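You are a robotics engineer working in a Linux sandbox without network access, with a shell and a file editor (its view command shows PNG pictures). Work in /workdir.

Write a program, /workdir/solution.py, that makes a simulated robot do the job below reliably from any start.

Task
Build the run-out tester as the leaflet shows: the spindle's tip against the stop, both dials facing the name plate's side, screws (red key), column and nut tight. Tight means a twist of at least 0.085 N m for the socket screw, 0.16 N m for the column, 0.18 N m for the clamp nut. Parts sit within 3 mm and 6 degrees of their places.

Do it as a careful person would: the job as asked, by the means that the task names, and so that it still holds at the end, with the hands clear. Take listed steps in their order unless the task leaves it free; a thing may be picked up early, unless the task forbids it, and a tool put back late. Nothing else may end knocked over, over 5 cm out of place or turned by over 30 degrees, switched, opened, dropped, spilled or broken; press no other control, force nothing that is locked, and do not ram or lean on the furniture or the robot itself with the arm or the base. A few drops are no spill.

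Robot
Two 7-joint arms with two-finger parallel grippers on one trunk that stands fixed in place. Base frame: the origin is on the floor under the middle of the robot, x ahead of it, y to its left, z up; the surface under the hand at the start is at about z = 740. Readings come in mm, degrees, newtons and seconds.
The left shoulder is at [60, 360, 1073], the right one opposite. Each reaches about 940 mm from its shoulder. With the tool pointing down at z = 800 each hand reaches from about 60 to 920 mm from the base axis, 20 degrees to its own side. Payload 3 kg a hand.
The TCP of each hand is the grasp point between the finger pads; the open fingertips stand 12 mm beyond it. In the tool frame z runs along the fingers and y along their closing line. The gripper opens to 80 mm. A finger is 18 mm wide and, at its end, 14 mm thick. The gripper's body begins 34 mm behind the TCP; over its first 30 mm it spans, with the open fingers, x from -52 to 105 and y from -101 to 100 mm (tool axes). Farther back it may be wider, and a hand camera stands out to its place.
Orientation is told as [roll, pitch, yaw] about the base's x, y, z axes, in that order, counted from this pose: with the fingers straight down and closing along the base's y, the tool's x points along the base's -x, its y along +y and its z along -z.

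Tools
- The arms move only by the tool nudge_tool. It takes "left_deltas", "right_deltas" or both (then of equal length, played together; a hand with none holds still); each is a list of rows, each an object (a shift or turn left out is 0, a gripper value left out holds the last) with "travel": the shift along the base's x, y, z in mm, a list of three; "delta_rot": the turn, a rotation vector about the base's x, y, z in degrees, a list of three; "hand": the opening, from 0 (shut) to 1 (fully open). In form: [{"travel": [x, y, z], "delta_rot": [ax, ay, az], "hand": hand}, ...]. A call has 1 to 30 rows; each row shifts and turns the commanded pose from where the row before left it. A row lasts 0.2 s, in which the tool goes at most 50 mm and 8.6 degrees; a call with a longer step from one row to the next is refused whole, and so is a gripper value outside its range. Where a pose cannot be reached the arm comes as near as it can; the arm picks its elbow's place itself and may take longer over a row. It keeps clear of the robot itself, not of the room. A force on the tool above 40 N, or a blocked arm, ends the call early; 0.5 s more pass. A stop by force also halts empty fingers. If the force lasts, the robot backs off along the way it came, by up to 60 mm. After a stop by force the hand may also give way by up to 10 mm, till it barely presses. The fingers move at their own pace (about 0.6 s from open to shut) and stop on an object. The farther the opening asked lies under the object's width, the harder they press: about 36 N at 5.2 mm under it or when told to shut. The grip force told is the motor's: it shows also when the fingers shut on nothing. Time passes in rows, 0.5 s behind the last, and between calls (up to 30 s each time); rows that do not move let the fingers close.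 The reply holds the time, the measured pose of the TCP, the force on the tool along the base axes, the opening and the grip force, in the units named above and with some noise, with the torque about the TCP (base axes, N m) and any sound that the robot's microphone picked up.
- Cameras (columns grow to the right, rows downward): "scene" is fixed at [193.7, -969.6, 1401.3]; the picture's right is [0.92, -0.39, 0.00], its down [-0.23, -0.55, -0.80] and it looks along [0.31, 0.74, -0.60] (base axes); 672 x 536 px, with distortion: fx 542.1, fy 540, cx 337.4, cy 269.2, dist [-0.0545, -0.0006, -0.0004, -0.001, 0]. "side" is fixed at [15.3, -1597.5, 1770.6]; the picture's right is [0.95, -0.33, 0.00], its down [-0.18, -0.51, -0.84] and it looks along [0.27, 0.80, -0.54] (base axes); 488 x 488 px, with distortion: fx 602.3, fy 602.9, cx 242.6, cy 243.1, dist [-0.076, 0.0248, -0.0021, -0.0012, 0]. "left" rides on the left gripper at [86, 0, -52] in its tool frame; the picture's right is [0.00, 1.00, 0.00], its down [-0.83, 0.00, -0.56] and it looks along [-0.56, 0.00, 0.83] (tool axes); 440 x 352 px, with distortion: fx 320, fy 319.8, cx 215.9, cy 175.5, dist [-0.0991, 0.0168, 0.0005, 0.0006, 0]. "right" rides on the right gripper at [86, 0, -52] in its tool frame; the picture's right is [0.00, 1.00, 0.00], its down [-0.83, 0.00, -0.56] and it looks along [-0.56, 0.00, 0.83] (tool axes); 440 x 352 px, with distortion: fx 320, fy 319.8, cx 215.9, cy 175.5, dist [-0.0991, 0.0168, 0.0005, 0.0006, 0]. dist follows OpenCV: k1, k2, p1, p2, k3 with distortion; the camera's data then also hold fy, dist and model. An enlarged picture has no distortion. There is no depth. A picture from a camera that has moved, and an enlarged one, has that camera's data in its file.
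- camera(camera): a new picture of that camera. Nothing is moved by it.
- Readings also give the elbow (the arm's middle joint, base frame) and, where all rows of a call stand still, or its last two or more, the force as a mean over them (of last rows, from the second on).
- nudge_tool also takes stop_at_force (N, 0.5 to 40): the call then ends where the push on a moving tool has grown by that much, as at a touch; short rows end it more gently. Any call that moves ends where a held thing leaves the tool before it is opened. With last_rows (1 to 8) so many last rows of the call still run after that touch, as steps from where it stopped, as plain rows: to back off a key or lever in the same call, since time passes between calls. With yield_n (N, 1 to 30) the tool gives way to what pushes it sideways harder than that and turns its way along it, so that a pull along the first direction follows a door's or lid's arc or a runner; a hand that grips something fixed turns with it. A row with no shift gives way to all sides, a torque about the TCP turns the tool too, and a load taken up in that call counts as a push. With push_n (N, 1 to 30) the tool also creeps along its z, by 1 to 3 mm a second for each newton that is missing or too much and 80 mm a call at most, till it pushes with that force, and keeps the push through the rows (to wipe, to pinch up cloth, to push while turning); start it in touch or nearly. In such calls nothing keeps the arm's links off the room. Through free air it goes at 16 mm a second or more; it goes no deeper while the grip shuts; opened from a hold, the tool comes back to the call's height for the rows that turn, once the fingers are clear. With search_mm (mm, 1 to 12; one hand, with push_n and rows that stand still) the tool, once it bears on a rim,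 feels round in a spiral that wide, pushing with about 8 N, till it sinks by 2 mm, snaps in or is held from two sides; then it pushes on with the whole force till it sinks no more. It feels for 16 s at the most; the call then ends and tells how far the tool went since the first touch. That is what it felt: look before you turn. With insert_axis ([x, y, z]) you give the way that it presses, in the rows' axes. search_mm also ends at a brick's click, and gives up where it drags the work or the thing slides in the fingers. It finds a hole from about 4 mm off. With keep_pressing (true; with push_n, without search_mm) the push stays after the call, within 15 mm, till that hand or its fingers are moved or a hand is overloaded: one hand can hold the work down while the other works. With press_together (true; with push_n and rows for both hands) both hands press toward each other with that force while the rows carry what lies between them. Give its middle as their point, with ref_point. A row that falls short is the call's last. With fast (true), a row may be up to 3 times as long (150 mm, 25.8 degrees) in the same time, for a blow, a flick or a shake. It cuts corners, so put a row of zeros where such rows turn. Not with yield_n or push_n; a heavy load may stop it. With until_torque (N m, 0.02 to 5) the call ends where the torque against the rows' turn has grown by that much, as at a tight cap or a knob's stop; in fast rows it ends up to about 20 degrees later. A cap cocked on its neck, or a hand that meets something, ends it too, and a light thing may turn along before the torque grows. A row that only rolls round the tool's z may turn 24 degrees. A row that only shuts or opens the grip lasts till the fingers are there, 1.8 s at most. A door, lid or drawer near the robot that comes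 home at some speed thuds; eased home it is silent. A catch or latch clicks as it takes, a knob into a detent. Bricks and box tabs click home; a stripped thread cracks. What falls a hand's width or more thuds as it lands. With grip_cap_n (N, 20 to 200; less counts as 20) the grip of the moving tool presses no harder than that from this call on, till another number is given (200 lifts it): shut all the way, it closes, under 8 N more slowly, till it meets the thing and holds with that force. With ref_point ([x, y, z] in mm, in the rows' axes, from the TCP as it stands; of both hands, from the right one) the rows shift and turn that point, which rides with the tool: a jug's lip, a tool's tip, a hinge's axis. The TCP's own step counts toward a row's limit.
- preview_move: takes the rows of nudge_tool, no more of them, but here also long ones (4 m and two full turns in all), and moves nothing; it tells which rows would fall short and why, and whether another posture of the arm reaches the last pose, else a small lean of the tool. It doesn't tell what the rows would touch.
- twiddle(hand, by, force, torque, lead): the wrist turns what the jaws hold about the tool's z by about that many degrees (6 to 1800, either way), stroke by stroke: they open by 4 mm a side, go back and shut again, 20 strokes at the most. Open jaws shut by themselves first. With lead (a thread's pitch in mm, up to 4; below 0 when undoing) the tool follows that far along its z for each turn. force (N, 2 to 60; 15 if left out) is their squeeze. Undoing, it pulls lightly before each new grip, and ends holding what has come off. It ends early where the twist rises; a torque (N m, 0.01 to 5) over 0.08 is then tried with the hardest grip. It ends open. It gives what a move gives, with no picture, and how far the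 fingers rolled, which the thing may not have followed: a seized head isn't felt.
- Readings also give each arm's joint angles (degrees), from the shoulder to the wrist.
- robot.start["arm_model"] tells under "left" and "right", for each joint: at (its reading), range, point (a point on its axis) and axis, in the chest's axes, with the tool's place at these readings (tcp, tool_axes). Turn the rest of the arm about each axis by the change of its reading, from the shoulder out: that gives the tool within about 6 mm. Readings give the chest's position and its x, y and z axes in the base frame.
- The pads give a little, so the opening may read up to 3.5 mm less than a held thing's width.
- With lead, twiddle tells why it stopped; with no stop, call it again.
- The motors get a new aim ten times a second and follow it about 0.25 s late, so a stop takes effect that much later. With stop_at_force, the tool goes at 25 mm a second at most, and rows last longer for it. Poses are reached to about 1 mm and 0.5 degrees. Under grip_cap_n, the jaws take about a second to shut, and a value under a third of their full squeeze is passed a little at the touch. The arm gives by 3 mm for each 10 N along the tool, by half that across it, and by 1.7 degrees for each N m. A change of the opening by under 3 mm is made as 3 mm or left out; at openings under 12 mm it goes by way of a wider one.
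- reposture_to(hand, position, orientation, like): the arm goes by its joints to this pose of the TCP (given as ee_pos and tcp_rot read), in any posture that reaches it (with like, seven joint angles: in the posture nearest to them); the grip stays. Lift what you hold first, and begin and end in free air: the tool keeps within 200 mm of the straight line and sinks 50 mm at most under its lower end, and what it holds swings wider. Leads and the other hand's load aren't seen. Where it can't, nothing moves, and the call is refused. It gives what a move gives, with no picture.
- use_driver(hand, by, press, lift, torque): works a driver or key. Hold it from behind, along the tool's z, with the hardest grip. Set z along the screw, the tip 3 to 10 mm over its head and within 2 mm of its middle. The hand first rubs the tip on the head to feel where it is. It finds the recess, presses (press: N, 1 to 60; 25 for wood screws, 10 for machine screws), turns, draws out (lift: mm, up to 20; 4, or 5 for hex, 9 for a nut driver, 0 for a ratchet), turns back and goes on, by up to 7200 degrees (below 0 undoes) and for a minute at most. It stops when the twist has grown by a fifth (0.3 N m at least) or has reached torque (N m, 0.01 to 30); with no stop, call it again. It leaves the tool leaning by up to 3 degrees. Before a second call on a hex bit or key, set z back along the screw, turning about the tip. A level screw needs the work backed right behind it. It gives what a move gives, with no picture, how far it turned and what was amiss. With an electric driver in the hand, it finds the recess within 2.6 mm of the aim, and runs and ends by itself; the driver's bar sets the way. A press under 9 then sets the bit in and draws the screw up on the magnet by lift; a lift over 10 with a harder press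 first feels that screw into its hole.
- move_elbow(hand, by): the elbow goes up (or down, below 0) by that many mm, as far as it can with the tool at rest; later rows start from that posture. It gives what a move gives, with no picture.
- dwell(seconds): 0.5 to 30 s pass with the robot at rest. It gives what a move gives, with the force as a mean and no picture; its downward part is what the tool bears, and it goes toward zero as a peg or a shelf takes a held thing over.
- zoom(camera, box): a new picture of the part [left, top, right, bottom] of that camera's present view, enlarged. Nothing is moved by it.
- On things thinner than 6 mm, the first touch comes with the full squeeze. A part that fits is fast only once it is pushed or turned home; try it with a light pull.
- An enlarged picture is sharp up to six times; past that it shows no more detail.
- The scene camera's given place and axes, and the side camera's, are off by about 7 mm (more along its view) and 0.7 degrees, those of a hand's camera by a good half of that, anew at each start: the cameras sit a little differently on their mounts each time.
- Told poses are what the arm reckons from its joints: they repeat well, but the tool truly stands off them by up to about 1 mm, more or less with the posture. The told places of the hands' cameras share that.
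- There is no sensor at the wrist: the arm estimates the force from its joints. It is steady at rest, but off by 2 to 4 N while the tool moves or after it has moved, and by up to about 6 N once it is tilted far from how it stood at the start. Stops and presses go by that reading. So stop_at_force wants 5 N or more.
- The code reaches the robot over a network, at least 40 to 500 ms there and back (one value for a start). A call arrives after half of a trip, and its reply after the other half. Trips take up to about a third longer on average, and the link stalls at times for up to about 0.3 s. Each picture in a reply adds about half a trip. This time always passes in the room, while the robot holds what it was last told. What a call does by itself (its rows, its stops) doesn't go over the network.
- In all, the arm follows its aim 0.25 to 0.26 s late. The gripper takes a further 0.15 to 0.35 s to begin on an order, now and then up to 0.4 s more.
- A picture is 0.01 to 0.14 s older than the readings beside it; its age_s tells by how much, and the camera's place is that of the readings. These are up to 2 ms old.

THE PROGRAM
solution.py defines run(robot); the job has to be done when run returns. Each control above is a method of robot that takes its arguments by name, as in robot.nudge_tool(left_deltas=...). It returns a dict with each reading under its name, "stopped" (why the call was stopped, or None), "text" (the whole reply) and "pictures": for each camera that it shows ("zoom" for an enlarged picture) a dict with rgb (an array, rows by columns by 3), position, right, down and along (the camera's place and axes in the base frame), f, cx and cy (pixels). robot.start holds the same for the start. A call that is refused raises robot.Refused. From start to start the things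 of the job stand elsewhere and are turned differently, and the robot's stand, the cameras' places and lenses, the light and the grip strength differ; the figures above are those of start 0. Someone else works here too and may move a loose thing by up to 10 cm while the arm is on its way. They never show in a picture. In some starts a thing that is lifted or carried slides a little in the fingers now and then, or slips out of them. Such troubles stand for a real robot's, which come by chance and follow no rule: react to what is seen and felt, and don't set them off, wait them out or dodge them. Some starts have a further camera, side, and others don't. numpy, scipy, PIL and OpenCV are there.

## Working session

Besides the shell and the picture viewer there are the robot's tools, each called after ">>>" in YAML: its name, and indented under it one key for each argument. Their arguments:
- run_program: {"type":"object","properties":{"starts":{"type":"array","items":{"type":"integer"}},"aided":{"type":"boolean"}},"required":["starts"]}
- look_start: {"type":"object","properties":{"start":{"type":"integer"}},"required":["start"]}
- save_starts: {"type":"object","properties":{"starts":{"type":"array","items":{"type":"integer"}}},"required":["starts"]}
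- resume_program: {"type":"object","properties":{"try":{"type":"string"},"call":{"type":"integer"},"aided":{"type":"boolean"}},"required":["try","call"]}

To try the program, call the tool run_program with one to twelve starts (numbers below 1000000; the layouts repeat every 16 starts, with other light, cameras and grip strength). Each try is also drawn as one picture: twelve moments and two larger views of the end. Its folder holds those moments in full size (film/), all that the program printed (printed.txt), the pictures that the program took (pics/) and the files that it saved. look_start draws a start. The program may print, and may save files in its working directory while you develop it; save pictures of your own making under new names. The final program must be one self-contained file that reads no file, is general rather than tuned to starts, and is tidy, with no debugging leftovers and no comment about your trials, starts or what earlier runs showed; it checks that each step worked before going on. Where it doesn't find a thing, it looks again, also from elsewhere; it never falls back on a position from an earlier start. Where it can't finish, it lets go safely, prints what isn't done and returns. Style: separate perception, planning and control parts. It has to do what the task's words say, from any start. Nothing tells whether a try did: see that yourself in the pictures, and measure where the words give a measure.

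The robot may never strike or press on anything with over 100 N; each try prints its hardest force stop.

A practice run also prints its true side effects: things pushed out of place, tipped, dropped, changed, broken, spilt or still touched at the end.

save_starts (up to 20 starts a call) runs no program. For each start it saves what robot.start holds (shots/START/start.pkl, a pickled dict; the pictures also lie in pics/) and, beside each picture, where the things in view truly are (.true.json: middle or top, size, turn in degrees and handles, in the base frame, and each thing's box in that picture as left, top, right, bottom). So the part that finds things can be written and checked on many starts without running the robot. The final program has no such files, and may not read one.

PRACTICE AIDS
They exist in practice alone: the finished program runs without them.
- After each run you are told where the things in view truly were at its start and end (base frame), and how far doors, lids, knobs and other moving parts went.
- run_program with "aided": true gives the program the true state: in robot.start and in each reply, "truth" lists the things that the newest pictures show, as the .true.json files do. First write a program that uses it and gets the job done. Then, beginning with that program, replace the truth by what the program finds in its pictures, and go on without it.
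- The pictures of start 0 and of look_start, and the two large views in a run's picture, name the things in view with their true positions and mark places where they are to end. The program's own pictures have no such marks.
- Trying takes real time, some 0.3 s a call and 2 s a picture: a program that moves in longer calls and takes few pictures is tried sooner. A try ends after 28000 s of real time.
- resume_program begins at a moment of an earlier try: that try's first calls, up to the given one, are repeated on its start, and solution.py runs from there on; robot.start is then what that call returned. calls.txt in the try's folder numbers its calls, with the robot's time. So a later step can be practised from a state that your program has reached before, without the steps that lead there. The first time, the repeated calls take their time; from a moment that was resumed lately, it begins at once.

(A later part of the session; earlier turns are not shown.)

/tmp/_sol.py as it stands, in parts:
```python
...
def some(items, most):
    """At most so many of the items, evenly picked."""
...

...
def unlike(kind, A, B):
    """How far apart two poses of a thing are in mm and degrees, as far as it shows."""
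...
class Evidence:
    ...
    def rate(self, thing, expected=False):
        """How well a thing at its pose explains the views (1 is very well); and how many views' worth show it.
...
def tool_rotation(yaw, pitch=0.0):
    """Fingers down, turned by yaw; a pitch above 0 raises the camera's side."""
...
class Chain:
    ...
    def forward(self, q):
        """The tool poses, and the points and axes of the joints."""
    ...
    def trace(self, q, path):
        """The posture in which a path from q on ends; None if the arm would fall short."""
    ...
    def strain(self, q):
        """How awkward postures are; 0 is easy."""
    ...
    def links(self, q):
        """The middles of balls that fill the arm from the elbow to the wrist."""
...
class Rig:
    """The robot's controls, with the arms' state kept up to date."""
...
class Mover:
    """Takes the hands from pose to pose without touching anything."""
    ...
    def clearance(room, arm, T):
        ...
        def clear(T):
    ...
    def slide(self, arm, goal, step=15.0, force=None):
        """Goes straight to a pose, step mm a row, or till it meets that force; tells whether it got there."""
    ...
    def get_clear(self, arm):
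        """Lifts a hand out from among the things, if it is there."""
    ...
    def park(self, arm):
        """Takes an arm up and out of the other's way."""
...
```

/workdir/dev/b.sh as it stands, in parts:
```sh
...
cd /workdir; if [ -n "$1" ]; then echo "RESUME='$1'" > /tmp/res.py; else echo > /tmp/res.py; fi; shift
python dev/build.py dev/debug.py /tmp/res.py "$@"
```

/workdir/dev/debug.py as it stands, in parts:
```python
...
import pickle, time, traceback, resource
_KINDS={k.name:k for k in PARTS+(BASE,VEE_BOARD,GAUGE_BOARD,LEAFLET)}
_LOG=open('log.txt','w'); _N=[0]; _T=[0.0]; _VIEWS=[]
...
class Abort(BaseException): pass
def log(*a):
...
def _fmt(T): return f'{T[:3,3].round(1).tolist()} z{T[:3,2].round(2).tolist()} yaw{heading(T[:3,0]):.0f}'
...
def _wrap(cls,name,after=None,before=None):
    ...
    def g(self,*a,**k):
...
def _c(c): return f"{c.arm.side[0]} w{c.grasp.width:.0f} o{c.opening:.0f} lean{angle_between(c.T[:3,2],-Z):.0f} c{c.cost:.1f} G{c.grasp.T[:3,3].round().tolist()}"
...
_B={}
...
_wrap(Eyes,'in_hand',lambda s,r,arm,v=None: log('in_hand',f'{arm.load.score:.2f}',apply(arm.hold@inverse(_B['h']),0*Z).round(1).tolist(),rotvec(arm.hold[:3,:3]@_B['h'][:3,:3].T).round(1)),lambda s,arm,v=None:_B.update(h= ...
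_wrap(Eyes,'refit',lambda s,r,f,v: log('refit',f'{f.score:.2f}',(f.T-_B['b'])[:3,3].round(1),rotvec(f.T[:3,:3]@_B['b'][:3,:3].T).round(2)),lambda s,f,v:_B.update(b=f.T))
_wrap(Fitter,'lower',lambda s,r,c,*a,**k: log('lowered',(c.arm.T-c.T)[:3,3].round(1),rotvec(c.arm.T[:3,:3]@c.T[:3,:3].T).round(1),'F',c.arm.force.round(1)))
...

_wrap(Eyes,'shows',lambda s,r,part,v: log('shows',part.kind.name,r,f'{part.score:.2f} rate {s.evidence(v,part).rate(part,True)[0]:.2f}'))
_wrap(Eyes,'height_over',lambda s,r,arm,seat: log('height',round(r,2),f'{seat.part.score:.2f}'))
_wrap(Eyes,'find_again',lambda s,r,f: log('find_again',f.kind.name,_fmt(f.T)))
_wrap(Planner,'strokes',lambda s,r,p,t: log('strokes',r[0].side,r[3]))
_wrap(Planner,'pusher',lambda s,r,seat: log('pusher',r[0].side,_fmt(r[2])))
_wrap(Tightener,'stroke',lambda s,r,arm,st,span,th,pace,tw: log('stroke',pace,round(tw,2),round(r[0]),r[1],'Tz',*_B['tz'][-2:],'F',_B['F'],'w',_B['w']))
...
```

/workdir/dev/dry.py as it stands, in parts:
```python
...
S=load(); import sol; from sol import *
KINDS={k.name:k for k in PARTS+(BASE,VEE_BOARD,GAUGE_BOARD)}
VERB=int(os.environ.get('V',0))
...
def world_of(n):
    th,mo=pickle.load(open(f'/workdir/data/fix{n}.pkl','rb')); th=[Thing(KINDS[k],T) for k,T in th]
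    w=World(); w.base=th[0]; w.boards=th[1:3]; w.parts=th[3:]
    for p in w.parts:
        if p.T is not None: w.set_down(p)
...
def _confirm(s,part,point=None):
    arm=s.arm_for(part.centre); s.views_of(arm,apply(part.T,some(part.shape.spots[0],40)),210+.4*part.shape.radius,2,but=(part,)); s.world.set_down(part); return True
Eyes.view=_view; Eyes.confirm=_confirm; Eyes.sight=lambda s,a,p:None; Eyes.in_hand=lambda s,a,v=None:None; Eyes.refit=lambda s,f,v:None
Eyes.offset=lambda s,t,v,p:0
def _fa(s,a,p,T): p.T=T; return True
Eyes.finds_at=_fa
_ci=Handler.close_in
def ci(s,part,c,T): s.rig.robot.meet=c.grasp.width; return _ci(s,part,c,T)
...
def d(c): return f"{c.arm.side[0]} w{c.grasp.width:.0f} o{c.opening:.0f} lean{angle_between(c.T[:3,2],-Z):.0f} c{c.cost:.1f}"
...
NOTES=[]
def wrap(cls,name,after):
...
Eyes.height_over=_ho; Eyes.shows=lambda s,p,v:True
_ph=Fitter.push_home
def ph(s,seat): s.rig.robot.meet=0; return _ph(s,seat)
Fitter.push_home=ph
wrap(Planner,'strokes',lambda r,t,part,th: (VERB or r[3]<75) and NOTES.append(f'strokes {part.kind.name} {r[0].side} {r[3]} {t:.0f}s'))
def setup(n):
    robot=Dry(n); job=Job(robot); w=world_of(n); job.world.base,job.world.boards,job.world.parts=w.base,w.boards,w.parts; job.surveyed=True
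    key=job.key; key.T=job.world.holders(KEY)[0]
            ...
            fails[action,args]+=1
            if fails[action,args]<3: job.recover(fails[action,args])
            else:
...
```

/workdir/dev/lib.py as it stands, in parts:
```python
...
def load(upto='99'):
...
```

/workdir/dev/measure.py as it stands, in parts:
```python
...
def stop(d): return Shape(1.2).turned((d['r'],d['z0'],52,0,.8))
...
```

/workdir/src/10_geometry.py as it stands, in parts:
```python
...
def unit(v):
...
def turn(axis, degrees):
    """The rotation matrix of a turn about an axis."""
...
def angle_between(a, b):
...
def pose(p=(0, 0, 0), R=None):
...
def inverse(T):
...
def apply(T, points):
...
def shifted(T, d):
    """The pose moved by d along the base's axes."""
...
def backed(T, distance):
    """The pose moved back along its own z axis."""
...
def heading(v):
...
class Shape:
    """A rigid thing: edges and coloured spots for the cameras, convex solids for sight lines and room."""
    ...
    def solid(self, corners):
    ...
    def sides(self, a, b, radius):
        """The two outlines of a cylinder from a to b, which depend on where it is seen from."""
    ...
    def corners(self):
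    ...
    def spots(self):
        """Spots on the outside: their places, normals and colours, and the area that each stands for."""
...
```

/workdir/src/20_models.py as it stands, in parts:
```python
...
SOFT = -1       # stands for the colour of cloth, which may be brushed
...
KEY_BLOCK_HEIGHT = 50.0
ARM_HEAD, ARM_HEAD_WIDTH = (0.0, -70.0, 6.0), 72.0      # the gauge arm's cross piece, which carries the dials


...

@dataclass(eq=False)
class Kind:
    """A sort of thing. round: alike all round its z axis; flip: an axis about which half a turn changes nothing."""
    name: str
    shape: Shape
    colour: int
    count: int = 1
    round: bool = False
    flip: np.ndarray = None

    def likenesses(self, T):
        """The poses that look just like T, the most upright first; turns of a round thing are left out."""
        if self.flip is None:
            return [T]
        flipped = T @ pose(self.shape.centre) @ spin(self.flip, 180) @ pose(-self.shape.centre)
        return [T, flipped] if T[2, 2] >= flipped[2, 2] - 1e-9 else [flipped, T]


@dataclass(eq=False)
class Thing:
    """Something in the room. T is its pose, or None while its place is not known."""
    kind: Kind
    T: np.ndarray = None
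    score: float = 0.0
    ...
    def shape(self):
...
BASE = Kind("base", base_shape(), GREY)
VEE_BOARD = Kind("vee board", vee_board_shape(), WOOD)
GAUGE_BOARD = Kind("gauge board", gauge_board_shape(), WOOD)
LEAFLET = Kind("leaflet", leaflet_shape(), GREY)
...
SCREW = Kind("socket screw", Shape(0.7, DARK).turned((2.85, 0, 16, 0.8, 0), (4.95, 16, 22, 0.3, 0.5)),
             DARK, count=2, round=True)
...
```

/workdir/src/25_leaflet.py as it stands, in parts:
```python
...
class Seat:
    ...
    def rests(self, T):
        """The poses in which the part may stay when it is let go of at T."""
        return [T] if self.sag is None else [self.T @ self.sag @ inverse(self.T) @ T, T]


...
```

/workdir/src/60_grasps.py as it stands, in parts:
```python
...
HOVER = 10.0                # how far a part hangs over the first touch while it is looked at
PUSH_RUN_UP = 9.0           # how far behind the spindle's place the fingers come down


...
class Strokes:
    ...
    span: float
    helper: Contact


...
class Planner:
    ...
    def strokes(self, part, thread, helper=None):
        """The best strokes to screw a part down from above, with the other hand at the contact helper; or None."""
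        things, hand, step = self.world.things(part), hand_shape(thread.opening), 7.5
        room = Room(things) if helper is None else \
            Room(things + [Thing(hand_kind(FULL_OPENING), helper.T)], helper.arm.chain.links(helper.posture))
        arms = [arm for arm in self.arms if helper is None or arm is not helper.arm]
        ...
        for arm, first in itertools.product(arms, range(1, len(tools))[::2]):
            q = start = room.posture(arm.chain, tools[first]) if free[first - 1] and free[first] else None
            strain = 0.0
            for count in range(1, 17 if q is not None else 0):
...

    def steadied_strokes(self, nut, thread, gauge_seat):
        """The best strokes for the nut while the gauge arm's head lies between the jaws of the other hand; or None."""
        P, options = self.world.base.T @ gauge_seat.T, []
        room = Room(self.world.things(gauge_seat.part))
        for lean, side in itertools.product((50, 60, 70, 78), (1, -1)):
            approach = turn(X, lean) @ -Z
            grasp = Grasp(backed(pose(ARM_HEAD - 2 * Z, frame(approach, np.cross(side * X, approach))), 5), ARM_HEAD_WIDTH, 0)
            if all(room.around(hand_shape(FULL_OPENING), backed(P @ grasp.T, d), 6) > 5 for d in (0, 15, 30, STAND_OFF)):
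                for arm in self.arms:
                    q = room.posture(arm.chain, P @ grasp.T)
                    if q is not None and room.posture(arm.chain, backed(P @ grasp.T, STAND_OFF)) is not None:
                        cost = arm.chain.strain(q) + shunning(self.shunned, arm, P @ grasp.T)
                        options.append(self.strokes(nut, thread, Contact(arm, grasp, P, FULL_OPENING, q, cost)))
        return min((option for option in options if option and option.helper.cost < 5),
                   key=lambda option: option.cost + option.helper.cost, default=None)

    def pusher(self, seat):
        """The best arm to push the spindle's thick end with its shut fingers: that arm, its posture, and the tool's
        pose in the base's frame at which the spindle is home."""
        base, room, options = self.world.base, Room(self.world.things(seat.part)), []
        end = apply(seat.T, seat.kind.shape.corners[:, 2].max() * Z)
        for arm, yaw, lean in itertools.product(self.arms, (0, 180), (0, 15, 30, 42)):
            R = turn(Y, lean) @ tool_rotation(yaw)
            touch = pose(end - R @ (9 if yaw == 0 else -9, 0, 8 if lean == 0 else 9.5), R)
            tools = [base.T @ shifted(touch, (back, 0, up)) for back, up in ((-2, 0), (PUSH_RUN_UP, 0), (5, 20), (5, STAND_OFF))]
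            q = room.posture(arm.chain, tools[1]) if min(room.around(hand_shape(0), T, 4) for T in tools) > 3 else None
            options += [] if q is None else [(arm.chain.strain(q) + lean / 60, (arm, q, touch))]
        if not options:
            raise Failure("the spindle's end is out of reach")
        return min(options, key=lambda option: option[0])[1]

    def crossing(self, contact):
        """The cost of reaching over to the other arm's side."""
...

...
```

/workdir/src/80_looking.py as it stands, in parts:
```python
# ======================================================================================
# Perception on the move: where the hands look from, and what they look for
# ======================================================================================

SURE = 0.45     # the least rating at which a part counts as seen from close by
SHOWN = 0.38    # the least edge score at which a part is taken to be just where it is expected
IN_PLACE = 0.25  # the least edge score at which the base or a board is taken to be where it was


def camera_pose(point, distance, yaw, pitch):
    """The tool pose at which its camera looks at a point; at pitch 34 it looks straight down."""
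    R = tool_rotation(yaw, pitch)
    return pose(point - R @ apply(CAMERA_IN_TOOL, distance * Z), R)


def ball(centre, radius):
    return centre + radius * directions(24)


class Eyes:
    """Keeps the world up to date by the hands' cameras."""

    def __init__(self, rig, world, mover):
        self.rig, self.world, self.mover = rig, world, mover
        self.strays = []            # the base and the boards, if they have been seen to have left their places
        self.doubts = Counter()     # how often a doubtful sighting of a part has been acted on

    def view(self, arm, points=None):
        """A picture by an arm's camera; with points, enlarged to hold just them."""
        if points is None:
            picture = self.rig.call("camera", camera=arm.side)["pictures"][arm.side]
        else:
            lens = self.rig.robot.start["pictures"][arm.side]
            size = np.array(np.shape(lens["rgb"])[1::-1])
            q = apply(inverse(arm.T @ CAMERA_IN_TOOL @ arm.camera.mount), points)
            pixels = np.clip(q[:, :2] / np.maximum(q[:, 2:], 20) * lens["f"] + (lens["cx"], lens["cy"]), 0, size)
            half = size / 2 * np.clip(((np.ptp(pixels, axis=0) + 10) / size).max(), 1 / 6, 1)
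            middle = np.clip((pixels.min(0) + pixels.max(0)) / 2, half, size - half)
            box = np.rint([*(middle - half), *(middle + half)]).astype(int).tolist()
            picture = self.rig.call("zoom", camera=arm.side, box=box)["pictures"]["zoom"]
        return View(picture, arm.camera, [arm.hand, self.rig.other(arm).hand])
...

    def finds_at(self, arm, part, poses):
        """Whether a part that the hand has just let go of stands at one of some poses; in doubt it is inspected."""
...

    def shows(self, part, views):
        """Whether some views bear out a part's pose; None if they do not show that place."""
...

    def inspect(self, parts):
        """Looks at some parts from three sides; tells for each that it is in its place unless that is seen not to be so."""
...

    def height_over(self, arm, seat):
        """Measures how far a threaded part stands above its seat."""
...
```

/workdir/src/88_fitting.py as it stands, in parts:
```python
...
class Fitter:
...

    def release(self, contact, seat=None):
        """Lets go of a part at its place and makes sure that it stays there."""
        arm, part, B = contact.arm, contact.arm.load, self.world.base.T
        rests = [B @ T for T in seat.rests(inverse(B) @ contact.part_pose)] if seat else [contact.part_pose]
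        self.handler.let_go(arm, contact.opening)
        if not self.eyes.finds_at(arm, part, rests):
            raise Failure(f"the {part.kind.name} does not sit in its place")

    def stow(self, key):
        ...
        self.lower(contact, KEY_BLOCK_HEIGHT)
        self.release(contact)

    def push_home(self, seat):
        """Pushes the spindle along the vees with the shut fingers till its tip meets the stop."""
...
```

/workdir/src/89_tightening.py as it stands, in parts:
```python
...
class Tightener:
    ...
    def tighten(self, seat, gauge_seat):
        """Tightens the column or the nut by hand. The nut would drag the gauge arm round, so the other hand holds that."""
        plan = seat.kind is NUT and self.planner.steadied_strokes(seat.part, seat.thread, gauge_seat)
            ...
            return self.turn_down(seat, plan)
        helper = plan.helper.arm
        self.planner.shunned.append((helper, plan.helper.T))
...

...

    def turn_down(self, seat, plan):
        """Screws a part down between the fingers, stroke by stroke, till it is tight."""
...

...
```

```bash
cd /workdir && python - <<'E'
import sys,re; sys.path.insert(0,'dev'); from edit import sub
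sub('src/25_leaflet.py',
('''        """The poses in which the part may stay when it is let go of at T."""
        return [T] if self.sag is None else [self.T @ self.sag @ inverse(self.T) @ T, T]
''','''        """The poses in which the part may stand once it has been let go of at T."""
        if self.thread:
            return [T] + [shifted(self.T, height * Z) for height in np.linspace(self.thread.length, 0, 4)]
        return [T] if self.sag is None else [self.T @ self.sag, self.T]
'''))
s=open('src/80_looking.py').read()
a=s.index('    def finds_at('); b=s.index('    def shows(')
s=s[:a]+'''    def finds_at(self, part, fixture, poses, arm=None):
        """Tells that a part stands at one of some poses in a fixture's frame, unless it is seen not to.

        An arm that has just let go of it looks first; in doubt it is looked at from up to three more sides."""
        def verdict(views):
            verdicts = []
            for T in poses:
                part.T = fixture.T @ T
                verdicts.append(self.shows(part, views))
                if verdicts[-1]:
                    return True
            part.T = fixture.T @ poses[0]
            return False if False in verdicts else None

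        part.T = fixture.T @ poses[0]
        if arm and verdict([self.view(arm, ball(part.centre, part.shape.radius + 8))]):
            return True
        arm, wide, close = self.arm_for(part.centre), [], []
        for _ in range(3):
            self.go_and_see(arm, apply(part.T, some(part.shape.spots[0], 20)), 210 + 0.4 * part.shape.radius, wide, (part,))
            wide.append(self.view(arm))
            close.append(self.view(arm, ball(part.centre, part.shape.radius + 12)))
            self.refit(fixture, wide)
            if verdict(close):
                return True
        return verdict(close) is None

'''+s[b:]
a=s.index('    def inspect('); b=s.index('    def height_over(')
s=s[:a]+'''    def slid_by(self, part):
        """Measures how far a built-in part stands off its pose along its own axis, by its far end."""
        end = apply(part.T, part.shape.corners[:, 2].max() * Z)
        arm = self.arm_for(end)
        self.go_and_see(arm, ball(end, 10), 200, but=(part,))
        views = [self.view(arm), self.view(arm, ball(end, 40))]
        self.refit(self.world.base, views)
        return self.offset([part], views, end) @ part.T[:3, 2]

'''+s[b:]
open('src/80_looking.py','w').write(s)
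sub('src/88_fitting.py',
('''    def release(self, contact, seat=None):
        """Lets go of a part at its place and makes sure that it stays there."""
        arm, part, B = contact.arm, contact.arm.load, self.world.base.T
        rests = [B @ T for T in seat.rests(inverse(B) @ contact.part_pose)] if seat else [contact.part_pose]
        self.handler.let_go(arm, contact.opening)
        if not self.eyes.finds_at(arm, part, rests):
''','''    def release(self, contact, fixture, rests=lambda T: [T]):
        """Lets go of a part at its place on a fixture and makes sure that it stays there."""
        arm, part = contact.arm, contact.arm.load
        self.handler.let_go(arm, contact.opening)
        if not self.eyes.finds_at(part, fixture, rests(inverse(fixture.T) @ contact.part_pose), arm):
'''),
("        self.release(contact)\n","        self.release(contact, board)\n"))
open('src/90_task.py','w').write('''# ======================================================================================
# The job
# ======================================================================================

ATTEMPTS = 6        # at each step
SETBACKS = 30       # in all


class Job:
    """Works through the leaflet. What comes next follows from what is done, so a step that comes undone is repeated."""

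    def __init__(self, robot):
        self.rig, self.world = Rig(robot), World()
        self.mover = Mover(self.rig, self.world)
        self.eyes = Eyes(self.rig, self.world, self.mover)
        self.handler = Handler(self.rig, self.world, self.mover, self.eyes)
        self.fitter = Fitter(self.rig, self.world, self.mover, self.eyes, self.handler)
        self.tightener = Tightener(self.rig, self.world, self.mover, self.eyes, self.fitter)
        self.steps = leaflet_steps()
        self.seats = [seat for seats in self.steps for seat in seats]
        self.surveyed = self.key_out = self.inspected = False
        self.tried = Counter()

    @property
    def key(self):
        return self.world.loose(KEY)[0]

    def seat_of(self, kind):
        return next(seat for seat in self.seats if seat.kind is kind)

    def open_steps(self):
        """What is still to do, in order: (words, action, the seat that it is about, if any)."""
        if not self.surveyed:
            yield "find the base and the parts", self.survey, ()
        for seats in self.steps:
            for seat in seats:
                if seat.part is None:
                    yield f"put in the {seat.kind.name}", self.put, (seat,)
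            for seat in seats:
                if not seat.finished and (seat.thread or seat.kind is SPINDLE):
                    words = f"tighten the {seat.kind.name}" if seat.thread else "push the spindle against the stop"
                    yield words, self.finish, (seat,)
            if seats[0].kind is SCREW and self.key_out:
                yield "put the key back", self.stow_key, ()
        if not self.inspected:
            yield "check the finished tester", self.inspect, ()

    def run(self):
        failures = Counter()
        for words, action, seats in iter(lambda: next(self.open_steps(), None), None):
            try:
                action(*seats)
            except Failure as failure:
                print(f"Could not {words}: {failure}.")
                failures[action, seats] += 1
                if failures[action, seats] >= ATTEMPTS or sum(failures.values()) >= SETBACKS:
                    break
                self.recover(seats, thorough=failures[action, seats] % 2 == 0)
        self.withdraw()
        undone = [words for words, _, _ in self.open_steps()]
        print("Not done: " + "; ".join(undone) + "." if undone else "The run-out tester is built.")

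    # ---- the steps

    def survey(self):
        self.eyes.survey()
        self.surveyed = True

    def put(self, seat):
        base, held = self.world.base, [arm.load for arm in self.rig.arms]

        def within(part, limits):
            return part.T is not None and part not in held and \\
                any((np.array(unlike(part.kind, part.T, base.T @ T)) < limits).all() for T in seat.rests(seat.loose))

        part = min(self.world.loose(seat.kind),
                   key=lambda each: (not within(each, (20, 180)), each not in held, self.tried[each], each.T is None))
        self.tried[part] += 1
        if within(part, (20, 180)):
            self.eyes.locate(part)
        if not within(part, (2, 4)):
            contact = self.fitter.put_in(part, seat)
            if seat.by_hand:
                self.tightener.start_thread(contact)
            self.fitter.release(contact, base, seat.rests)
        self.note(seat, part)

    def finish(self, seat):
        if seat.kind is SPINDLE:
            self.fitter.push_home(seat)
        elif seat.by_hand:
            self.tightener.tighten(seat, self.seat_of(ARM))
        else:
            self.key_out = True
            self.tightener.drive(seat, self.key)
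        seat.finished = True
        for clamped in self.seats:
            if seat.kind is NUT and clamped.sag is not None:
                clamped.part.T = self.world.base.T @ clamped.T

    def stow_key(self):
        self.fitter.stow(self.key)
        self.key_out = False

    def inspect(self):
        self.audit(self.seats)
        spindle = self.seat_of(SPINDLE)
        if spindle.part and self.eyes.slid_by(spindle.part) > 1.5:
            spindle.finished = False
        self.inspected = len(list(self.open_steps())) == 1
        if not self.inspected:
            raise Failure("a part has left its place")

    def note(self, seat, part):
        """Notes which part, if any, is in a seat."""
        seat.part, seat.finished = part, False
        self.world.built = [seat.part for seat in self.seats if seat.part]

    # ---- when something has gone wrong

    def audit(self, seats):
        """Looks whether those parts that are neither screwed tight nor shut in are still in their seats."""
        base = self.world.base
        for seat in seats:
            shut_in = any(other.kind is CAPTOR.get(seat.kind) for other in self.world.built)
            if seat.part and not shut_in and not (seat.thread and seat.finished) and \\
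                    not self.eyes.finds_at(seat.part, base, seat.rests(inverse(base.T) @ seat.part.T)):
                self.note(seat, None)

    def recover(self, seats, thorough):
        """Gets the hands clear and the picture of the bench right again, above all at some seats."""
        for arm in self.rig.arms:
            with contextlib.suppress(Failure):
                if arm.load:
                    self.handler.check_hold(arm)
            with contextlib.suppress(Failure):
                self.mover.get_clear(arm)
        self.eyes.find_strays()
        for arm in self.rig.arms:
            if arm.load and thorough:
                self.empty(arm)
        with contextlib.suppress(Failure):
            self.audit(self.seats if thorough else seats)

    def empty(self, arm):
        """Frees a hand: the key goes back into its block if it can, all else is laid down."""
        with contextlib.suppress(Failure):
            if arm.load.kind is KEY:
                self.fitter.stow(arm.load)
        with contextlib.suppress(Failure):
            if arm.load:
                self.handler.put_down(arm)

    def withdraw(self):
        """Lays down what the hands still hold, and takes them up and away."""
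        for arm in self.rig.arms:
            with contextlib.suppress(Failure):
                self.mover.get_clear(arm)
            if arm.load:
                self.empty(arm)
        for arm in self.rig.arms:
            with contextlib.suppress(Failure):
                self.mover.park(arm)


def run(robot):
    Job(robot).run()
''')
sub('dev/debug.py',
("_wrap(Planner,'strokes',lambda s,r,p,t: log('strokes',r[0].side,r[3]))","_wrap(Tightener,'turn_down',None,lambda s,seat,r: log('strokes',r.arm.side,r.span,r.helper and _c(r.helper)))\n_wrap(Eyes,'slid_by',lambda s,r,p: log('slid_by',round(r,2)))"),
("log('shows',part.kind.name,r,f'{part.score:.2f} rate {s.evidence(v,part).rate(part,True)[0]:.2f}')","log('shows',part.kind.name,r,f'{part.score:.2f}')"),
("lambda s,r,f,v: log('refit'","lambda s,r,f,v,**k: log('refit',f.kind.name[:5]"),("lambda s,f,v:_B.update(b=f.T)","lambda s,f,v,**k:_B.update(b=f.T)"))
sub('dev/dry.py',
('''    th,mo=pickle.load(open(f'/workdir/data/fix{n}.pkl','rb')); th=[Thing(KINDS[k],T) for k,T in th]
    w=World(); w.base=th[0]; w.boards=th[1:3]; w.parts=th[3:]
''','''    th=[Thing(KINDS[k] if isinstance(k,str) else Kind('rag',Shape(8,SOFT).solid(k),SOFT),T) for k,T in pickle.load(open(f'/workdir/data/world{n}.pkl','rb'))['things']]
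    w=World(); k=len(w.parts); w.base,w.boards,w.scenery,w.parts=th[0],th[1:3],th[3:-k],th[-k:]
'''),
("PARTS+(BASE,VEE_BOARD,GAUGE_BOARD)}","PARTS+(BASE,VEE_BOARD,GAUGE_BOARD,LEAFLET)}"),
("s.views_of(arm,apply(part.T,some(part.shape.spots[0],40)),210+.4*part.shape.radius,2,but=(part,)); s.world.set_down(part); return True",
 "vs=[]\n    for _ in range(2): s.go_and_see(arm,apply(part.T,some(part.shape.spots[0],40)),210+.4*part.shape.radius,vs,(part,)); vs.append(s.view(arm))\n    s.world.set_down(part); part.score=1; return True"),
("Eyes.refit=lambda s,f,v:None","Eyes.refit=lambda s,f,v,**k:None; Eyes.track=lambda s,v:None"),
("Eyes.offset=lambda s,t,v,p:0\ndef _fa(s,a,p,T): p.T=T; return True\nEyes.finds_at=_fa\n","Eyes.offset=lambda s,t,v,p:0*Z\n"),
("wrap(Planner,'strokes',lambda r,t,part,th: (VERB or r[3]<75) and NOTES.append(f'strokes {part.kind.name} {r[0].side} {r[3]} {t:.0f}s'))",
 "wrap(Planner,'steadied_strokes',lambda r,t,*a: NOTES.append(f'steady {t:.0f}s '+(f'{r.arm.side} {r.span} {d(r.helper)} camz{r.helper.T[2,0]:.1f}' if r else 'NONE')))\nwrap(Tightener,'turn_down',lambda r,t,seat,p: (VERB or p.span<75) and NOTES.append(f'strokes {seat.kind.name} {p.arm.side} {p.span}'))"),
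("job.world.base,job.world.boards,job.world.parts=w.base,w.boards,w.parts;","vars(job.world).update(vars(w));"),
("job.recover(fails[action,args])","job.recover(args,fails[action,args]%2==0)"))
E
cat dev/par.sh; time C=9 dev/par.sh dev/dry.py 0 1 2 3 2>&1 | tail -60
```

```text
#!/bin/bash
# par.sh script args...: runs half of the args on each cpu
export OMP_NUM_THREADS=1 OPENBLAS_NUM_THREADS=1
s=$1; shift; a=("$@"); h=$(( (${#a[@]}+1)/2 ))
python $s "${a[@]:0:$h}" > /tmp/o1 2>&1 &
python $s "${a[@]:$h}" > /tmp/o2 2>&1
wait; cat /tmp/o1 /tmp/o2
== layout 0
   plan clamp nut tilt0 8s None
   aside clamp nut 2s 1.5 r w32 o44 lean30 c0.8 | r w32 o44 lean30 c0.5
   steady 1s right 45.0 l w72 o80 lean60 c0.1 camz-0.9
   FAIL tighten the clamp nut: no clear way was found @tighten>turn_down>travel
   steady 0s NONE
   sim 1280s calls 620 pics 93 repost 117 cpu 61
== layout 1
   plan socket screw tilt82 3s 10.0 l w10 o22 lean37 c1.2 | l w10 o22 lean45 c7.1
   plan socket screw tilt82 6s None
   aside socket screw 1s 6.3 r w10 o22 lean7 c1.2 | r w10 o22 lean9 c0.2
   plan socket screw tilt82 6s 9.0 l w6 o18 lean8 c1.2 | r w10 o22 lean0 c0.0 HO lean52
   steady 1s left 112.5 r w72 o80 lean78 c1.6 camz1.0
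   sim 1251s calls 609 pics 91 repost 107 cpu 42
== layout 2
   plan socket screw tilt82 6s 10.5 l w6 o13 lean7 c1.7 | r w10 o22 lean15 c0.5 HO lean52
   plan socket screw tilt82 1s None
   aside socket screw 3s 5.0 l w23 o35 lean0 c0.3 | l w23 o35 lean4 c0.1 rough
   plan socket screw tilt82 5s 9.4 l w6 o18 lean8 c1.2 | r w10 o22 lean0 c0.0 HO lean52
   steady 0s right 105.0 l w72 o80 lean60 c0.2 camz-0.9
   sim 1316s calls 649 pics 91 repost 119 cpu 43
== layout 3
   plan socket screw tilt82 1s None
   aside socket screw 3s 10.0 r w11 o23 lean20 c0.6 | r w11 o18 lean14 c1.8 rough
   plan clamp nut tilt0 7s None
   aside clamp nut 1s 1.5 r w32 o44 lean30 c0.8 | r w32 o44 lean30 c0.5
   steady 1s left 112.5 r w72 o80 lean60 c0.1 camz-0.9
   FAIL tighten the clamp nut: no clear way was found @tighten>turn_down>travel
   steady 1s right 75.0 l w72 o80 lean60 c0.1 camz-0.9
   FAIL tighten the clamp nut: no clear way was found @tighten>turn_down>travel
   steady 1s left 52.5 r w72 o80 lean70 c0.1 camz0.9
   FAIL tighten the clamp nut: no clear way was found @tighten>turn_down>travel
   sim 1164s calls 574 pics 103 repost 125 cpu 79
real	2m2.029s
user	3m42.751s
sys	0m0.469s
```

```bash
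cd /workdir && cat > dev/t_nut.py <<'E'
import sys; sys.path.insert(0,'/workdir/dev'); from dry import *
def ready(n,upto=NUT):
    robot,job=setup(n); w=job.world
    for s in job.seats:
        p=w.loose(s.kind)[0]; p.T=w.base.T@s.rests(s.loose if s.kind is upto else s.T)[0]; job.note(s,p); s.finished=s.kind is not upto
        if s.kind is upto: return robot,job,s
if __name__=='__main__':
  for n in map(int,sys.argv[1:]):
    robot,job,s=ready(n); print('==',n,'base',job.world.base.T[:2,3].round(),round(heading(job.world.base.T[:3,0])))
    for k in range(3):
        try: job.finish(s); break
        except Failure as e:
            NOTES.append(f'FAIL {e} '+'>'.join(x.name for x in traceback.extract_tb(e.__traceback__)[2:]))
            job.recover((),False)
    print('  ',NOTES,robot.bad[:1]); NOTES.clear()
E
cat > /tmp/t6.py <<'E'
import sys; sys.path.insert(0,'/workdir/dev'); from t_nut import *
tr=Mover.travel
def travel(s,arm,goal,like=None,then=None):
    try: return tr(s,arm,goal,like,then)
    except Failure:
        room=s.room(arm); o=s.rig.other(arm); print('goal clear',s.clearance(room,arm,goal).round(1),'links',room.around_links(arm.chain.links(like)).round(1),'q',arm.joints.round(),like.round(),'other',o.joints.round(),o.chain.links(o.joints)[[0,4]].round())
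        print([ (round(s.clearance(room,arm,shifted(goal,z*Z))), arm.chain.trace(like,[goal,shifted(goal,z*Z)]) is not None) for z in (0,20,40,80,120,160)])
        P=np.linspace(arm.joints,like,12); print([(round(s.clearance(room,arm,T)),round(room.around_links(arm.chain.links(q)))) for T,q in zip(arm.chain.forward(P)[0],P)]); raise
Mover.travel=travel
for n in (0,3):
    robot,job,s=ready(n)
    try: job.finish(s)
    except Failure as e: print(e)
E
python /tmp/t6.py; dev/par.sh dev/t_nut.py $(seq 0 15)
```

```text
== 0 base [ 395. -119.] 90
   ['steady 1s right 45.0 l w72 o80 lean60 c0.1 camz-0.9', 'FAIL no clear way was found tighten>g>turn_down>travel', 'steady 0s NONE'] []
== 1 base [413.  79.] -12
   ['steady 1s left 112.5 r w72 o80 lean78 c1.6 camz1.0'] []
== 2 base [449.  22.] 127
   ['steady 0s right 105.0 l w72 o80 lean60 c0.2 camz-0.9'] []
== 3 base [382. -38.] 88
   ['steady 1s left 112.5 r w72 o80 lean60 c0.1 camz-0.9', 'FAIL no clear way was found tighten>g>turn_down>travel', 'steady 1s right 75.0 l w72 o80 lean60 c0.1 camz-0.9', 'FAIL no clear way was found tighten>g>turn_down>travel', 'steady 1s left 52.5 r w72 o80 lean70 c0.1 camz0.9', 'FAIL no clear way was found tighten>g>turn_down>travel'] []
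== 4 base [450.  71.] 9
   ['steady 1s left 120.0 r w72 o80 lean78 c0.9 camz1.0'] []
== 5 base [425.  63.] -59
   ['steady 1s right 82.5 l w72 o80 lean70 c0.5 camz0.9'] []
== 6 base [560.  -7.] -175
   ['steady 1s right 112.5 l w72 o80 lean70 c0.9 camz-0.9'] []
== 7 base [577.  45.] -95
   ['steady 1s left 90.0 r w72 o80 lean78 c1.1 camz1.0'] []
== 8 base [527.  -7.] 99
   ['steady 0s NONE'] []
== 9 base [509.  56.] -12
   ['steady 1s left 112.5 r w72 o80 lean70 c1.3 camz0.9'] []
== 10 base [437. -50.] -146
   ['steady 0s NONE'] []
== 11 base [444.  44.] -163
   ['steady 0s right 112.5 l w72 o80 lean60 c1.3 camz-0.9'] []
== 12 base [449.  22.] -12
   ['steady 1s left 112.5 r w72 o80 lean78 c1.3 camz1.0'] []
== 13 base [457.  20.] -14
   ['steady 1s left 112.5 r w72 o80 lean60 c1.4 camz-0.9'] []
== 14 base [528.  27.] -69
   ['steady 1s right 82.5 l w72 o80 lean78 c0.8 camz1.0'] []
== 15 base [485. -38.] 141
   ['steady 1s right 112.5 l w72 o80 lean78 c0.3 camz1.0'] []Traceback (most recent call last):
  File "/tmp/t6.py", line 4, in travel
    try: return tr(s,arm,goal,like,then)
                ~~^^^^^^^^^^^^^^^^^^^^^^
  File "/tmp/_sol.py", line 2172, in travel
    raise Failure("no clear way was found")
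sol.Failure: no clear way was found

During handling of the above exception, another exception occurred:

Traceback (most recent call last):
  File "/tmp/t6.py", line 12, in <module>
    try: job.finish(s)
         ~~~~~~~~~~^^^
  File "/tmp/_sol.py", line 3095, in finish
    self.tightener.tighten(seat, self.seat_of(ARM))
    ~~~~~~~~~~~~~~~~~~~~~~^^^^^^^^^^^^^^^^^^^^^^^^^
  File "/tmp/_sol.py", line 2945, in tighten
    self.turn_down(seat, plan)
    ~~~~~~~~~~~~~~^^^^^^^^^^^^
  File "/workdir/dev/dry.py", line 60, in g
    t=time.time(); r=f(s,*a,**k); after(r,time.time()-t,*a); return r
                     ~^^^^^^^^^^
  File "/tmp/_sol.py", line 2966, in turn_down
    self.mover.travel(arm, backed(start, STAND_OFF), plan.posture, start)
    ~~~~~~~~~~~~~~~~~^^^^^^^^^^^^^^^^^^^^^^^^^^^^^^^^^^^^^^^^^^^^^^^^^^^^
  File "/tmp/t6.py", line 6, in travel
    room=s.room(arm); o=s.rig.other(arm); print('goal clear',s.clearance(room,arm,goal).round(1),'links',room.around_links(arm.chain.links(like)).round(1),'q',arm.joints.round(),like.round(),'other',o.joints.round(),o.chain.links(o.joints)[[0,4]].round())
                                                                                                         ^^^^^^^^^^^^^^^^^^^^^^^^^^^^^^^^^^^^^^^^^^^^^^
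AttributeError: 'float' object has no attribute 'round'
```

```bash
cd /workdir && sed -i 's/s.clearance(room,arm,goal).round(1)/round(s.clearance(room,arm,goal),1)/; s/room.around_links(arm.chain.links(like)).round(1)/round(room.around_links(arm.chain.links(like)),1)/' /tmp/t6.py && python /tmp/t6.py
```

```text
goal clear 7.2 links 15.0 q [-20. -45.   0. 130.   0.  95.   3.] [  41.   -5.   -2.  162.   -0.   24. -193.] other [  34.   59.   10.   69.   28.  100. -144.] [[ 310.  171. 1165.]
 [ 565.  -75.  996.]]
[(7, True), (2, True), (-12, True), (-5, True), (0, True), (14, True)]
[(14, 15), (14, 15), (14, 15), (14, 15), (14, 15), (14, 15), (14, 15), (14, 15), (-1, 15), (-8, 15), (6, 15), (4, 15)]
no clear way was found
goal clear -7.2 links 15.0 q [-20. -45.   0. 130.   0.  95.   8.] [ 53.  10.   2. 140.  -1.  29. -71.] other [  25.   40.    6.  104.   25.   91. -159.] [[ 297. -240. 1263.]
 [ 546.  -82. 1004.]]
[(-7, True), (-20, True), (-33, True), (-33, True), (-33, True), (-32, True)]
[(14, 15), (14, 15), (14, 15), (14, 15), (14, 15), (14, 15), (14, 15), (14, 15), (14, 15), (-10, 15), (-29, 13), (4, 15)]
no clear way was found
```

```bash
cd /workdir && python - <<'E'
import sys,re; sys.path.insert(0,'dev'); from edit import sub
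s=open('src/60_grasps.py').read()
a=s.index('    def steadied_strokes('); b=s.index('    def crossing(')
s=s[:a]+'''    def steadied_strokes(self, nut, thread, gauge_seat):
        """The best strokes for the nut while the other hand's fingertips bar the gauge arm from turning along; or None."""
        B, level = self.world.base.T, Thing(ARM, self.world.base.T @ gauge_seat.T)
        room = Room(self.world.things(gauge_seat.part) + [level])
        touches = [touching(apply(level.T, ARM_FLANK), B[:3, 0], B[:3, :3] @ tool_rotation(yaw + half, -lean if half == 0 else lean))
                   for yaw in range(-30, 91, 30) for lean in (50, 62, 74) for half in (0, 180)]
        pushes = [push for push in self.pushes(room, touches, B[:3, 0], 7, lambda T: 0) if push.cost < 5]
        options = filter(None, (self.strokes(nut, thread, push) for push in pushes[:10]))
        return min(options, key=lambda option: option.cost + option.helper.cost, default=None)

    def spindle_push(self, seat):
        """The best push on the spindle's thick end that ends with the spindle home; or None."""
        B = self.world.base.T
        end = apply(B @ seat.T, seat.kind.shape.corners[:, 2].max() * Z)
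        touches = [touching(end, -B[:3, 0], B[:3, :3] @ turn(Y, lean) @ tool_rotation(yaw)) for yaw in (0, 180) for lean in (0, 15, 30, 42)]
        return next(iter(self.pushes(Room(self.world.things(seat.part)), touches, -B[:3, 0], 9, lambda T: angle_between(T[:3, 2], -Z) / 60)), None)

    def pushes(self, room, touches, way, run_up, cost):
        """The pushes along a way that have room and are in reach, from some tool poses with their costs; the best first."""
        found = []
        for T in touches:
            start = shifted(T, -run_up * way)
            if all(room.around(hand_shape(0), backed(start, d), 5) > 3 for d in (0, 12, 25, STAND_OFF)) and \\
                    room.around(hand_shape(0), shifted(T, -2 * way), 2) > 1:
                for arm in self.arms:
                    q = room.posture(arm.chain, start)
                    if q is not None and room.posture(arm.chain, backed(start, STAND_OFF)) is not None:
                        found.append(Push(cost(T) + arm.chain.strain(q) + shunning(self.shunned, arm, T), arm, q, T, run_up * way))
        return sorted(found, key=lambda push: push.cost)

'''+s[b:]
open('src/60_grasps.py','w').write(s)
sub('src/60_grasps.py',
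('''PUSH_RUN_UP = 9.0           # how far behind the spindle's place the fingers come down
''',''),
('''@dataclass
class Strokes:''','''@dataclass
class Push:
    """An arm's shut fingers come in, and then go by run_up to the tool pose T."""
    cost: float
    arm: object
    posture: np.ndarray
    T: np.ndarray
    run_up: np.ndarray

    @property
    def start(self):
        return shifted(self.T, -self.run_up)


def touching(point, way, R):
    """The tool pose, turned as R, at which the shut fingertips push on a point along a way."""
    corners = hand_shape(0).corners
    tips = corners[corners[:, 2] > 0] @ R.T
    return pose(point - tips[tips @ way > (tips @ way).max() - 0.3].mean(0), R)


@dataclass
class Strokes:'''),
("    helper: Contact\n","    helper: Push\n"),
("with the other hand at the contact helper; or None","while the other hand is at the push helper; or None"),
("Thing(hand_kind(FULL_OPENING), helper.T)","Thing(hand_kind(0), helper.T)"),
('''            q = start = room.posture(arm.chain, tools[first]) if free[first - 1] and free[first] else None
''','''            way_in = helper is None or all(room.around(hand, shifted(tools[first], z * Z)) > 12 for z in (STAND_OFF, 90, 140))
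            q = start = room.posture(arm.chain, tools[first]) if free[first - 1] and free[first] and way_in else None
'''))
sub('src/20_models.py',('''ARM_HEAD, ARM_HEAD_WIDTH = (0.0, -70.0, 6.0), 72.0      # the gauge arm's cross piece, which carries the dials
''','''ARM_FLANK = (-36.0, -70.0, 3.0)     # the spot on the gauge arm that leads when the nut drags it round
'''))
s=open('src/88_fitting.py').read()
a=s.index('    def push_home(')
s=s[:a]+'''    @contextlib.contextmanager
    def fingers_at(self, push):
        """Brings the shut fingers to where a push on the tester begins, and takes them back afterwards.

        Gives the push as it is after a look at the base by that hand."""
        arm, base, before = push.arm, self.world.base, self.world.base.T
        self.handler.planner.shunned.append((arm, push.T))
        self.mover.park(self.rig.other(arm))
        self.rig.grip(arm, 0)
        self.mover.travel(arm, backed(push.start, STAND_OFF), push.posture, push.start)
        self.eyes.refit(base, [self.eyes.view(arm)])
        push = replace(push, T=base.T @ inverse(before) @ push.T)
        try:
            self.mover.slide(arm, backed(push.start, 18))
            if not self.mover.slide(arm, push.start, 3.0, 8.0):
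                raise Failure("the fingers met something on their way in")
            yield push
            self.mover.slide(arm, push.start, 2.0)
        finally:
            self.mover.slide(arm, shifted(arm.aim, -2 * unit(push.run_up)), 2.0)
            self.mover.slide(arm, backed(arm.aim, STAND_OFF))

    def push_home(self, seat):
        """Pushes the spindle along the vees with the shut fingers till its tip meets the stop."""
        planned = self.handler.planner.spindle_push(seat)
        if planned is None:
            raise Failure("the spindle's end is out of reach")
        with self.fingers_at(planned) as push:
            arm, way = push.arm, unit(push.run_up)
            short = lambda: (push.T - arm.T)[:3, 3] @ way
            for _ in range(3):
                if short() > 0.3:
                    self.mover.slide(arm, shifted(arm.aim, (short() + 1.5) * way), 0.5, 6.0)
            arrived = short() < 0.8
        seat.part.T = self.world.base.T @ seat.T
        if not arrived:
            raise Failure("the spindle did not slide to the stop")
'''
open('src/88_fitting.py','w').write(s)
s=open('src/89_tightening.py').read()
a=s.index('        helper = plan.helper.arm'); b=s.index('    def turn_down(')
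s=s[:a]+'''        with self.fitter.fingers_at(plan.helper) as push:
            self.mover.slide(push.arm, shifted(push.T, (push.arm.aim - push.arm.T)[:3, 3]), 1.0, 6.0)
            self.turn_down(seat, plan)

'''+s[b:]
s=s.replace("so the other hand holds that.","so the other hand bars that.")
open('src/89_tightening.py','w').write(s)
sub('dev/dry.py',("{d(r.helper)} camz","{r.helper.arm.side} lean{angle_between(r.helper.T[:3,2],-Z):.0f} c{r.helper.cost:.1f} camz"),
("""_ph=Fitter.push_home
def ph(s,seat): s.rig.robot.meet=0; return _ph(s,seat)
Fitter.push_home=ph""","""_fa=Fitter.fingers_at
def fa(s,p): s.rig.robot.meet=0; return _fa(s,p)
Fitter.fingers_at=fa"""))
sub('dev/debug.py',("r.helper and _c(r.helper))","r.helper and _fmt(r.helper.T))"),("_wrap(Planner,'pusher',lambda s,r,seat: log('pusher',r[0].side,_fmt(r[2])))","_wrap(Planner,'spindle_push',lambda s,r,seat: log('pusher',r and (r.arm.side,_fmt(r.T))))"))
E
python - <<'E'
import sys; sys.path.insert(0,'/workdir/dev'); from lib import *; S=load(); from sol import *
for yaw,p in ((0,-50),(180,50),(90,-50),(270,50)): print(yaw,p,tool_rotation(yaw,p)[:,2].round(2),tool_rotation(yaw,p)[:,0].round(2))
E
dev/par.sh dev/t_nut.py $(seq 0 15)
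```

```text
0 -50 [ 0.77  0.   -0.64] [-0.64  0.   -0.77]
180 50 [ 0.77 -0.   -0.64] [ 0.64 -0.    0.77]
90 -50 [ 0.    0.77 -0.64] [-0.   -0.64 -0.77]
270 50 [ 0.    0.77 -0.64] [0.   0.64 0.77]
== 0 base [ 395. -119.] 90
   ['steady 1s left 120.0 right lean62 c0.1 camz-0.9'] []
== 1 base [413.  79.] -12
   ['steady 1s right 67.5 left lean74 c0.3 camz1.0', 'strokes clamp nut right 67.5'] []
== 2 base [449.  22.] 127
   ['steady 1s NONE'] []
== 3 base [382. -38.] 88
   ['steady 1s left 52.5 right lean62 c0.0 camz-0.9', 'FAIL no clear way was found tighten>g>turn_down>travel', 'steady 0s NONE'] []
== 4 base [450.  71.] 9
   ['steady 1s NONE'] []
== 5 base [425.  63.] -59
   ['steady 1s right 82.5 left lean74 c0.5 camz1.0'] []
== 6 base [560.  -7.] -175
   ['steady 1s right 82.5 left lean50 c0.2 camz-0.8'] []
== 7 base [577.  45.] -95
   ['steady 1s left 90.0 right lean62 c0.9 camz-0.9'] []
== 8 base [527.  -7.] 99
   ['steady 1s left 112.5 right lean62 c0.1 camz-0.9'] []
== 9 base [509.  56.] -12
   ['steady 1s right 67.5 left lean74 c0.3 camz1.0', 'strokes clamp nut right 67.5'] []
== 10 base [437. -50.] -146
   ['steady 1s NONE'] []
== 11 base [444.  44.] -163
   ['steady 1s right 52.5 left lean50 c0.2 camz-0.8', 'strokes clamp nut right 52.5'] []
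== 12 base [449.  22.] -12
   ['steady 1s right 67.5 left lean74 c0.3 camz1.0', 'strokes clamp nut right 67.5'] []
== 13 base [457.  20.] -14
   ['steady 1s right 67.5 left lean74 c0.3 camz1.0', 'strokes clamp nut right 67.5'] []
== 14 base [528.  27.] -69
   ['steady 1s left 105.0 right lean74 c0.8 camz1.0'] []
== 15 base [485. -38.] 141
   ['steady 1s NONE'] []
```

```bash
cd /workdir && cat > /tmp/t7.py <<'E'
import sys; sys.path.insert(0,'/workdir/dev'); from t_nut import *
for n in map(int,sys.argv[1:]):
    robot,job,s=ready(n); P=job.handler.planner; w=job.world; g=job.seat_of(ARM); B=w.base.T; level=Thing(ARM,B@g.T); room=Room(w.things(g.part)+[level]); print('==',n)
    for yaw in range(-60,121,30):
        row=[]
        for lean in (50,62,74,82):
          for half in (0,180):
            T=touching(apply(level.T,ARM_FLANK),B[:3,0],B[:3,:3]@tool_rotation(yaw+half,-lean if half==0 else lean))
            ps=P.pushes(room,[T],B[:3,0],7,lambda T:0); t=''
            if not ps: t='room' if min(room.around(hand_shape(0),backed(shifted(T,-7*B[:3,0]),d),5) for d in (0,12,25,45))<=3 else 'self' if room.around(hand_shape(0),shifted(T,-2*B[:3,0]),2)<=1 else 'ik'
            for p in ps: r=P.strokes(s.part,s.thread,p); t+=f'{p.arm.side[0]}{p.cost:.1f}:{int(r.span) if r else "-"} '
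            row.append(t.ljust(17))
        print(str(yaw).rjust(4),*row)
E
dev/par.sh /tmp/t7.py 2 4 10 3
```

```text
== 2
 -60 room              room              room              room              room              room              room              room             
 -30 r0.6:-            l0.0:- r0.8:-     room              l0.4:- r0.7:-     room              ik                room              room             
   0 r0.3:- l0.4:-     r0.3:- l0.3:-     r0.3:-            r0.3:52           room              ik                room              r0.4:67          
  30 r0.1:- l0.3:-     r0.1:- l0.3:-     r0.1:-            r0.1:-            room              ik                room              room             
  60 r0.0:- l0.1:-     r0.0:- l0.1:-     room              room              room              room              room              room             
  90 r0.1:- l0.2:-     r0.1:- l0.2:-     l0.2:97           l0.2:82           room              room              room              room             
 120 room              room              room              room              room              room              room              room             
== 4
 -60 room              room              room              room              room              room              room              room             
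 -30 r1.0:-            r0.5:- l1.7:-     ik                r0.5:-            room              r0.5:-            room              r0.6:45          
   0 ik                l0.8:- r1.0:-     r1.3:-            l0.9:- r1.1:60    room              l0.9:- r1.2:60    room              l0.9:- r1.1:60   
  30 ik                l0.4:-            ik                l0.4:-            room              l0.4:-            room              l0.4:120         
  60 r2.1:75           l0.1:-            r2.7:120          l0.1:-            room              l0.2:- r2.6:120   room              room             
  90 r0.8:75 l1.0:-    l0.0:-            l0.6:- r0.8:90    l0.0:- r0.9:75    room              l0.0:- r1.0:105   room              l0.1:- r1.0:120  
 120 room              room              room              room              room              room              room              room             
== 10
 -60 room              room              room              room              room              room              room              room             
 -30 r0.0:- l0.0:-     r0.0:- l0.0:-     r0.0:- l0.1:-     room              room              room              room              room             
   0 r0.0:- l0.2:-     r0.0:- l0.2:-     l0.2:-            l0.2:67           room              ik                room              room             
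  30 l0.4:52 r0.4:-    r0.0:- l0.4:60    l0.4:67           l0.4:67           room              l0.5:67           room              room             
  60 l0.7:82           r0.1:-            l1.0:112          r0.1:- l1.0:82    room              room              room              room             
  90 l2.4:-            r0.2:-            ik                room              room              room              room              room             
 120 room              room              room              room              room              room              room              room             
== 3
 -60 room              room              room              room              room              room              room              room             
 -30 ik                l0.1:-            ik                l0.2:-            room              l0.2:-            room              room             
   0 r0.9:-            l0.0:- r1.0:-     r0.9:45           l0.3:- r0.9:75    room              r0.9:75           room              room             
  30 l0.2:- r0.4:-     l0.2:- r0.4:-     r0.4:75           r0.4:75           room              room              room              room             
  60 l0.1:- r0.1:60    l0.1:- r0.1:60    r0.2:112          r0.2:75           room              ik                room              room             
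  90 r0.0:- l0.1:-     r0.0:- l0.1:-     r0.0:52 l0.1:-    r0.0:- l0.1:-     room              ik                room              ik               
 120 room              room              room              room              room              room              room              room             
```

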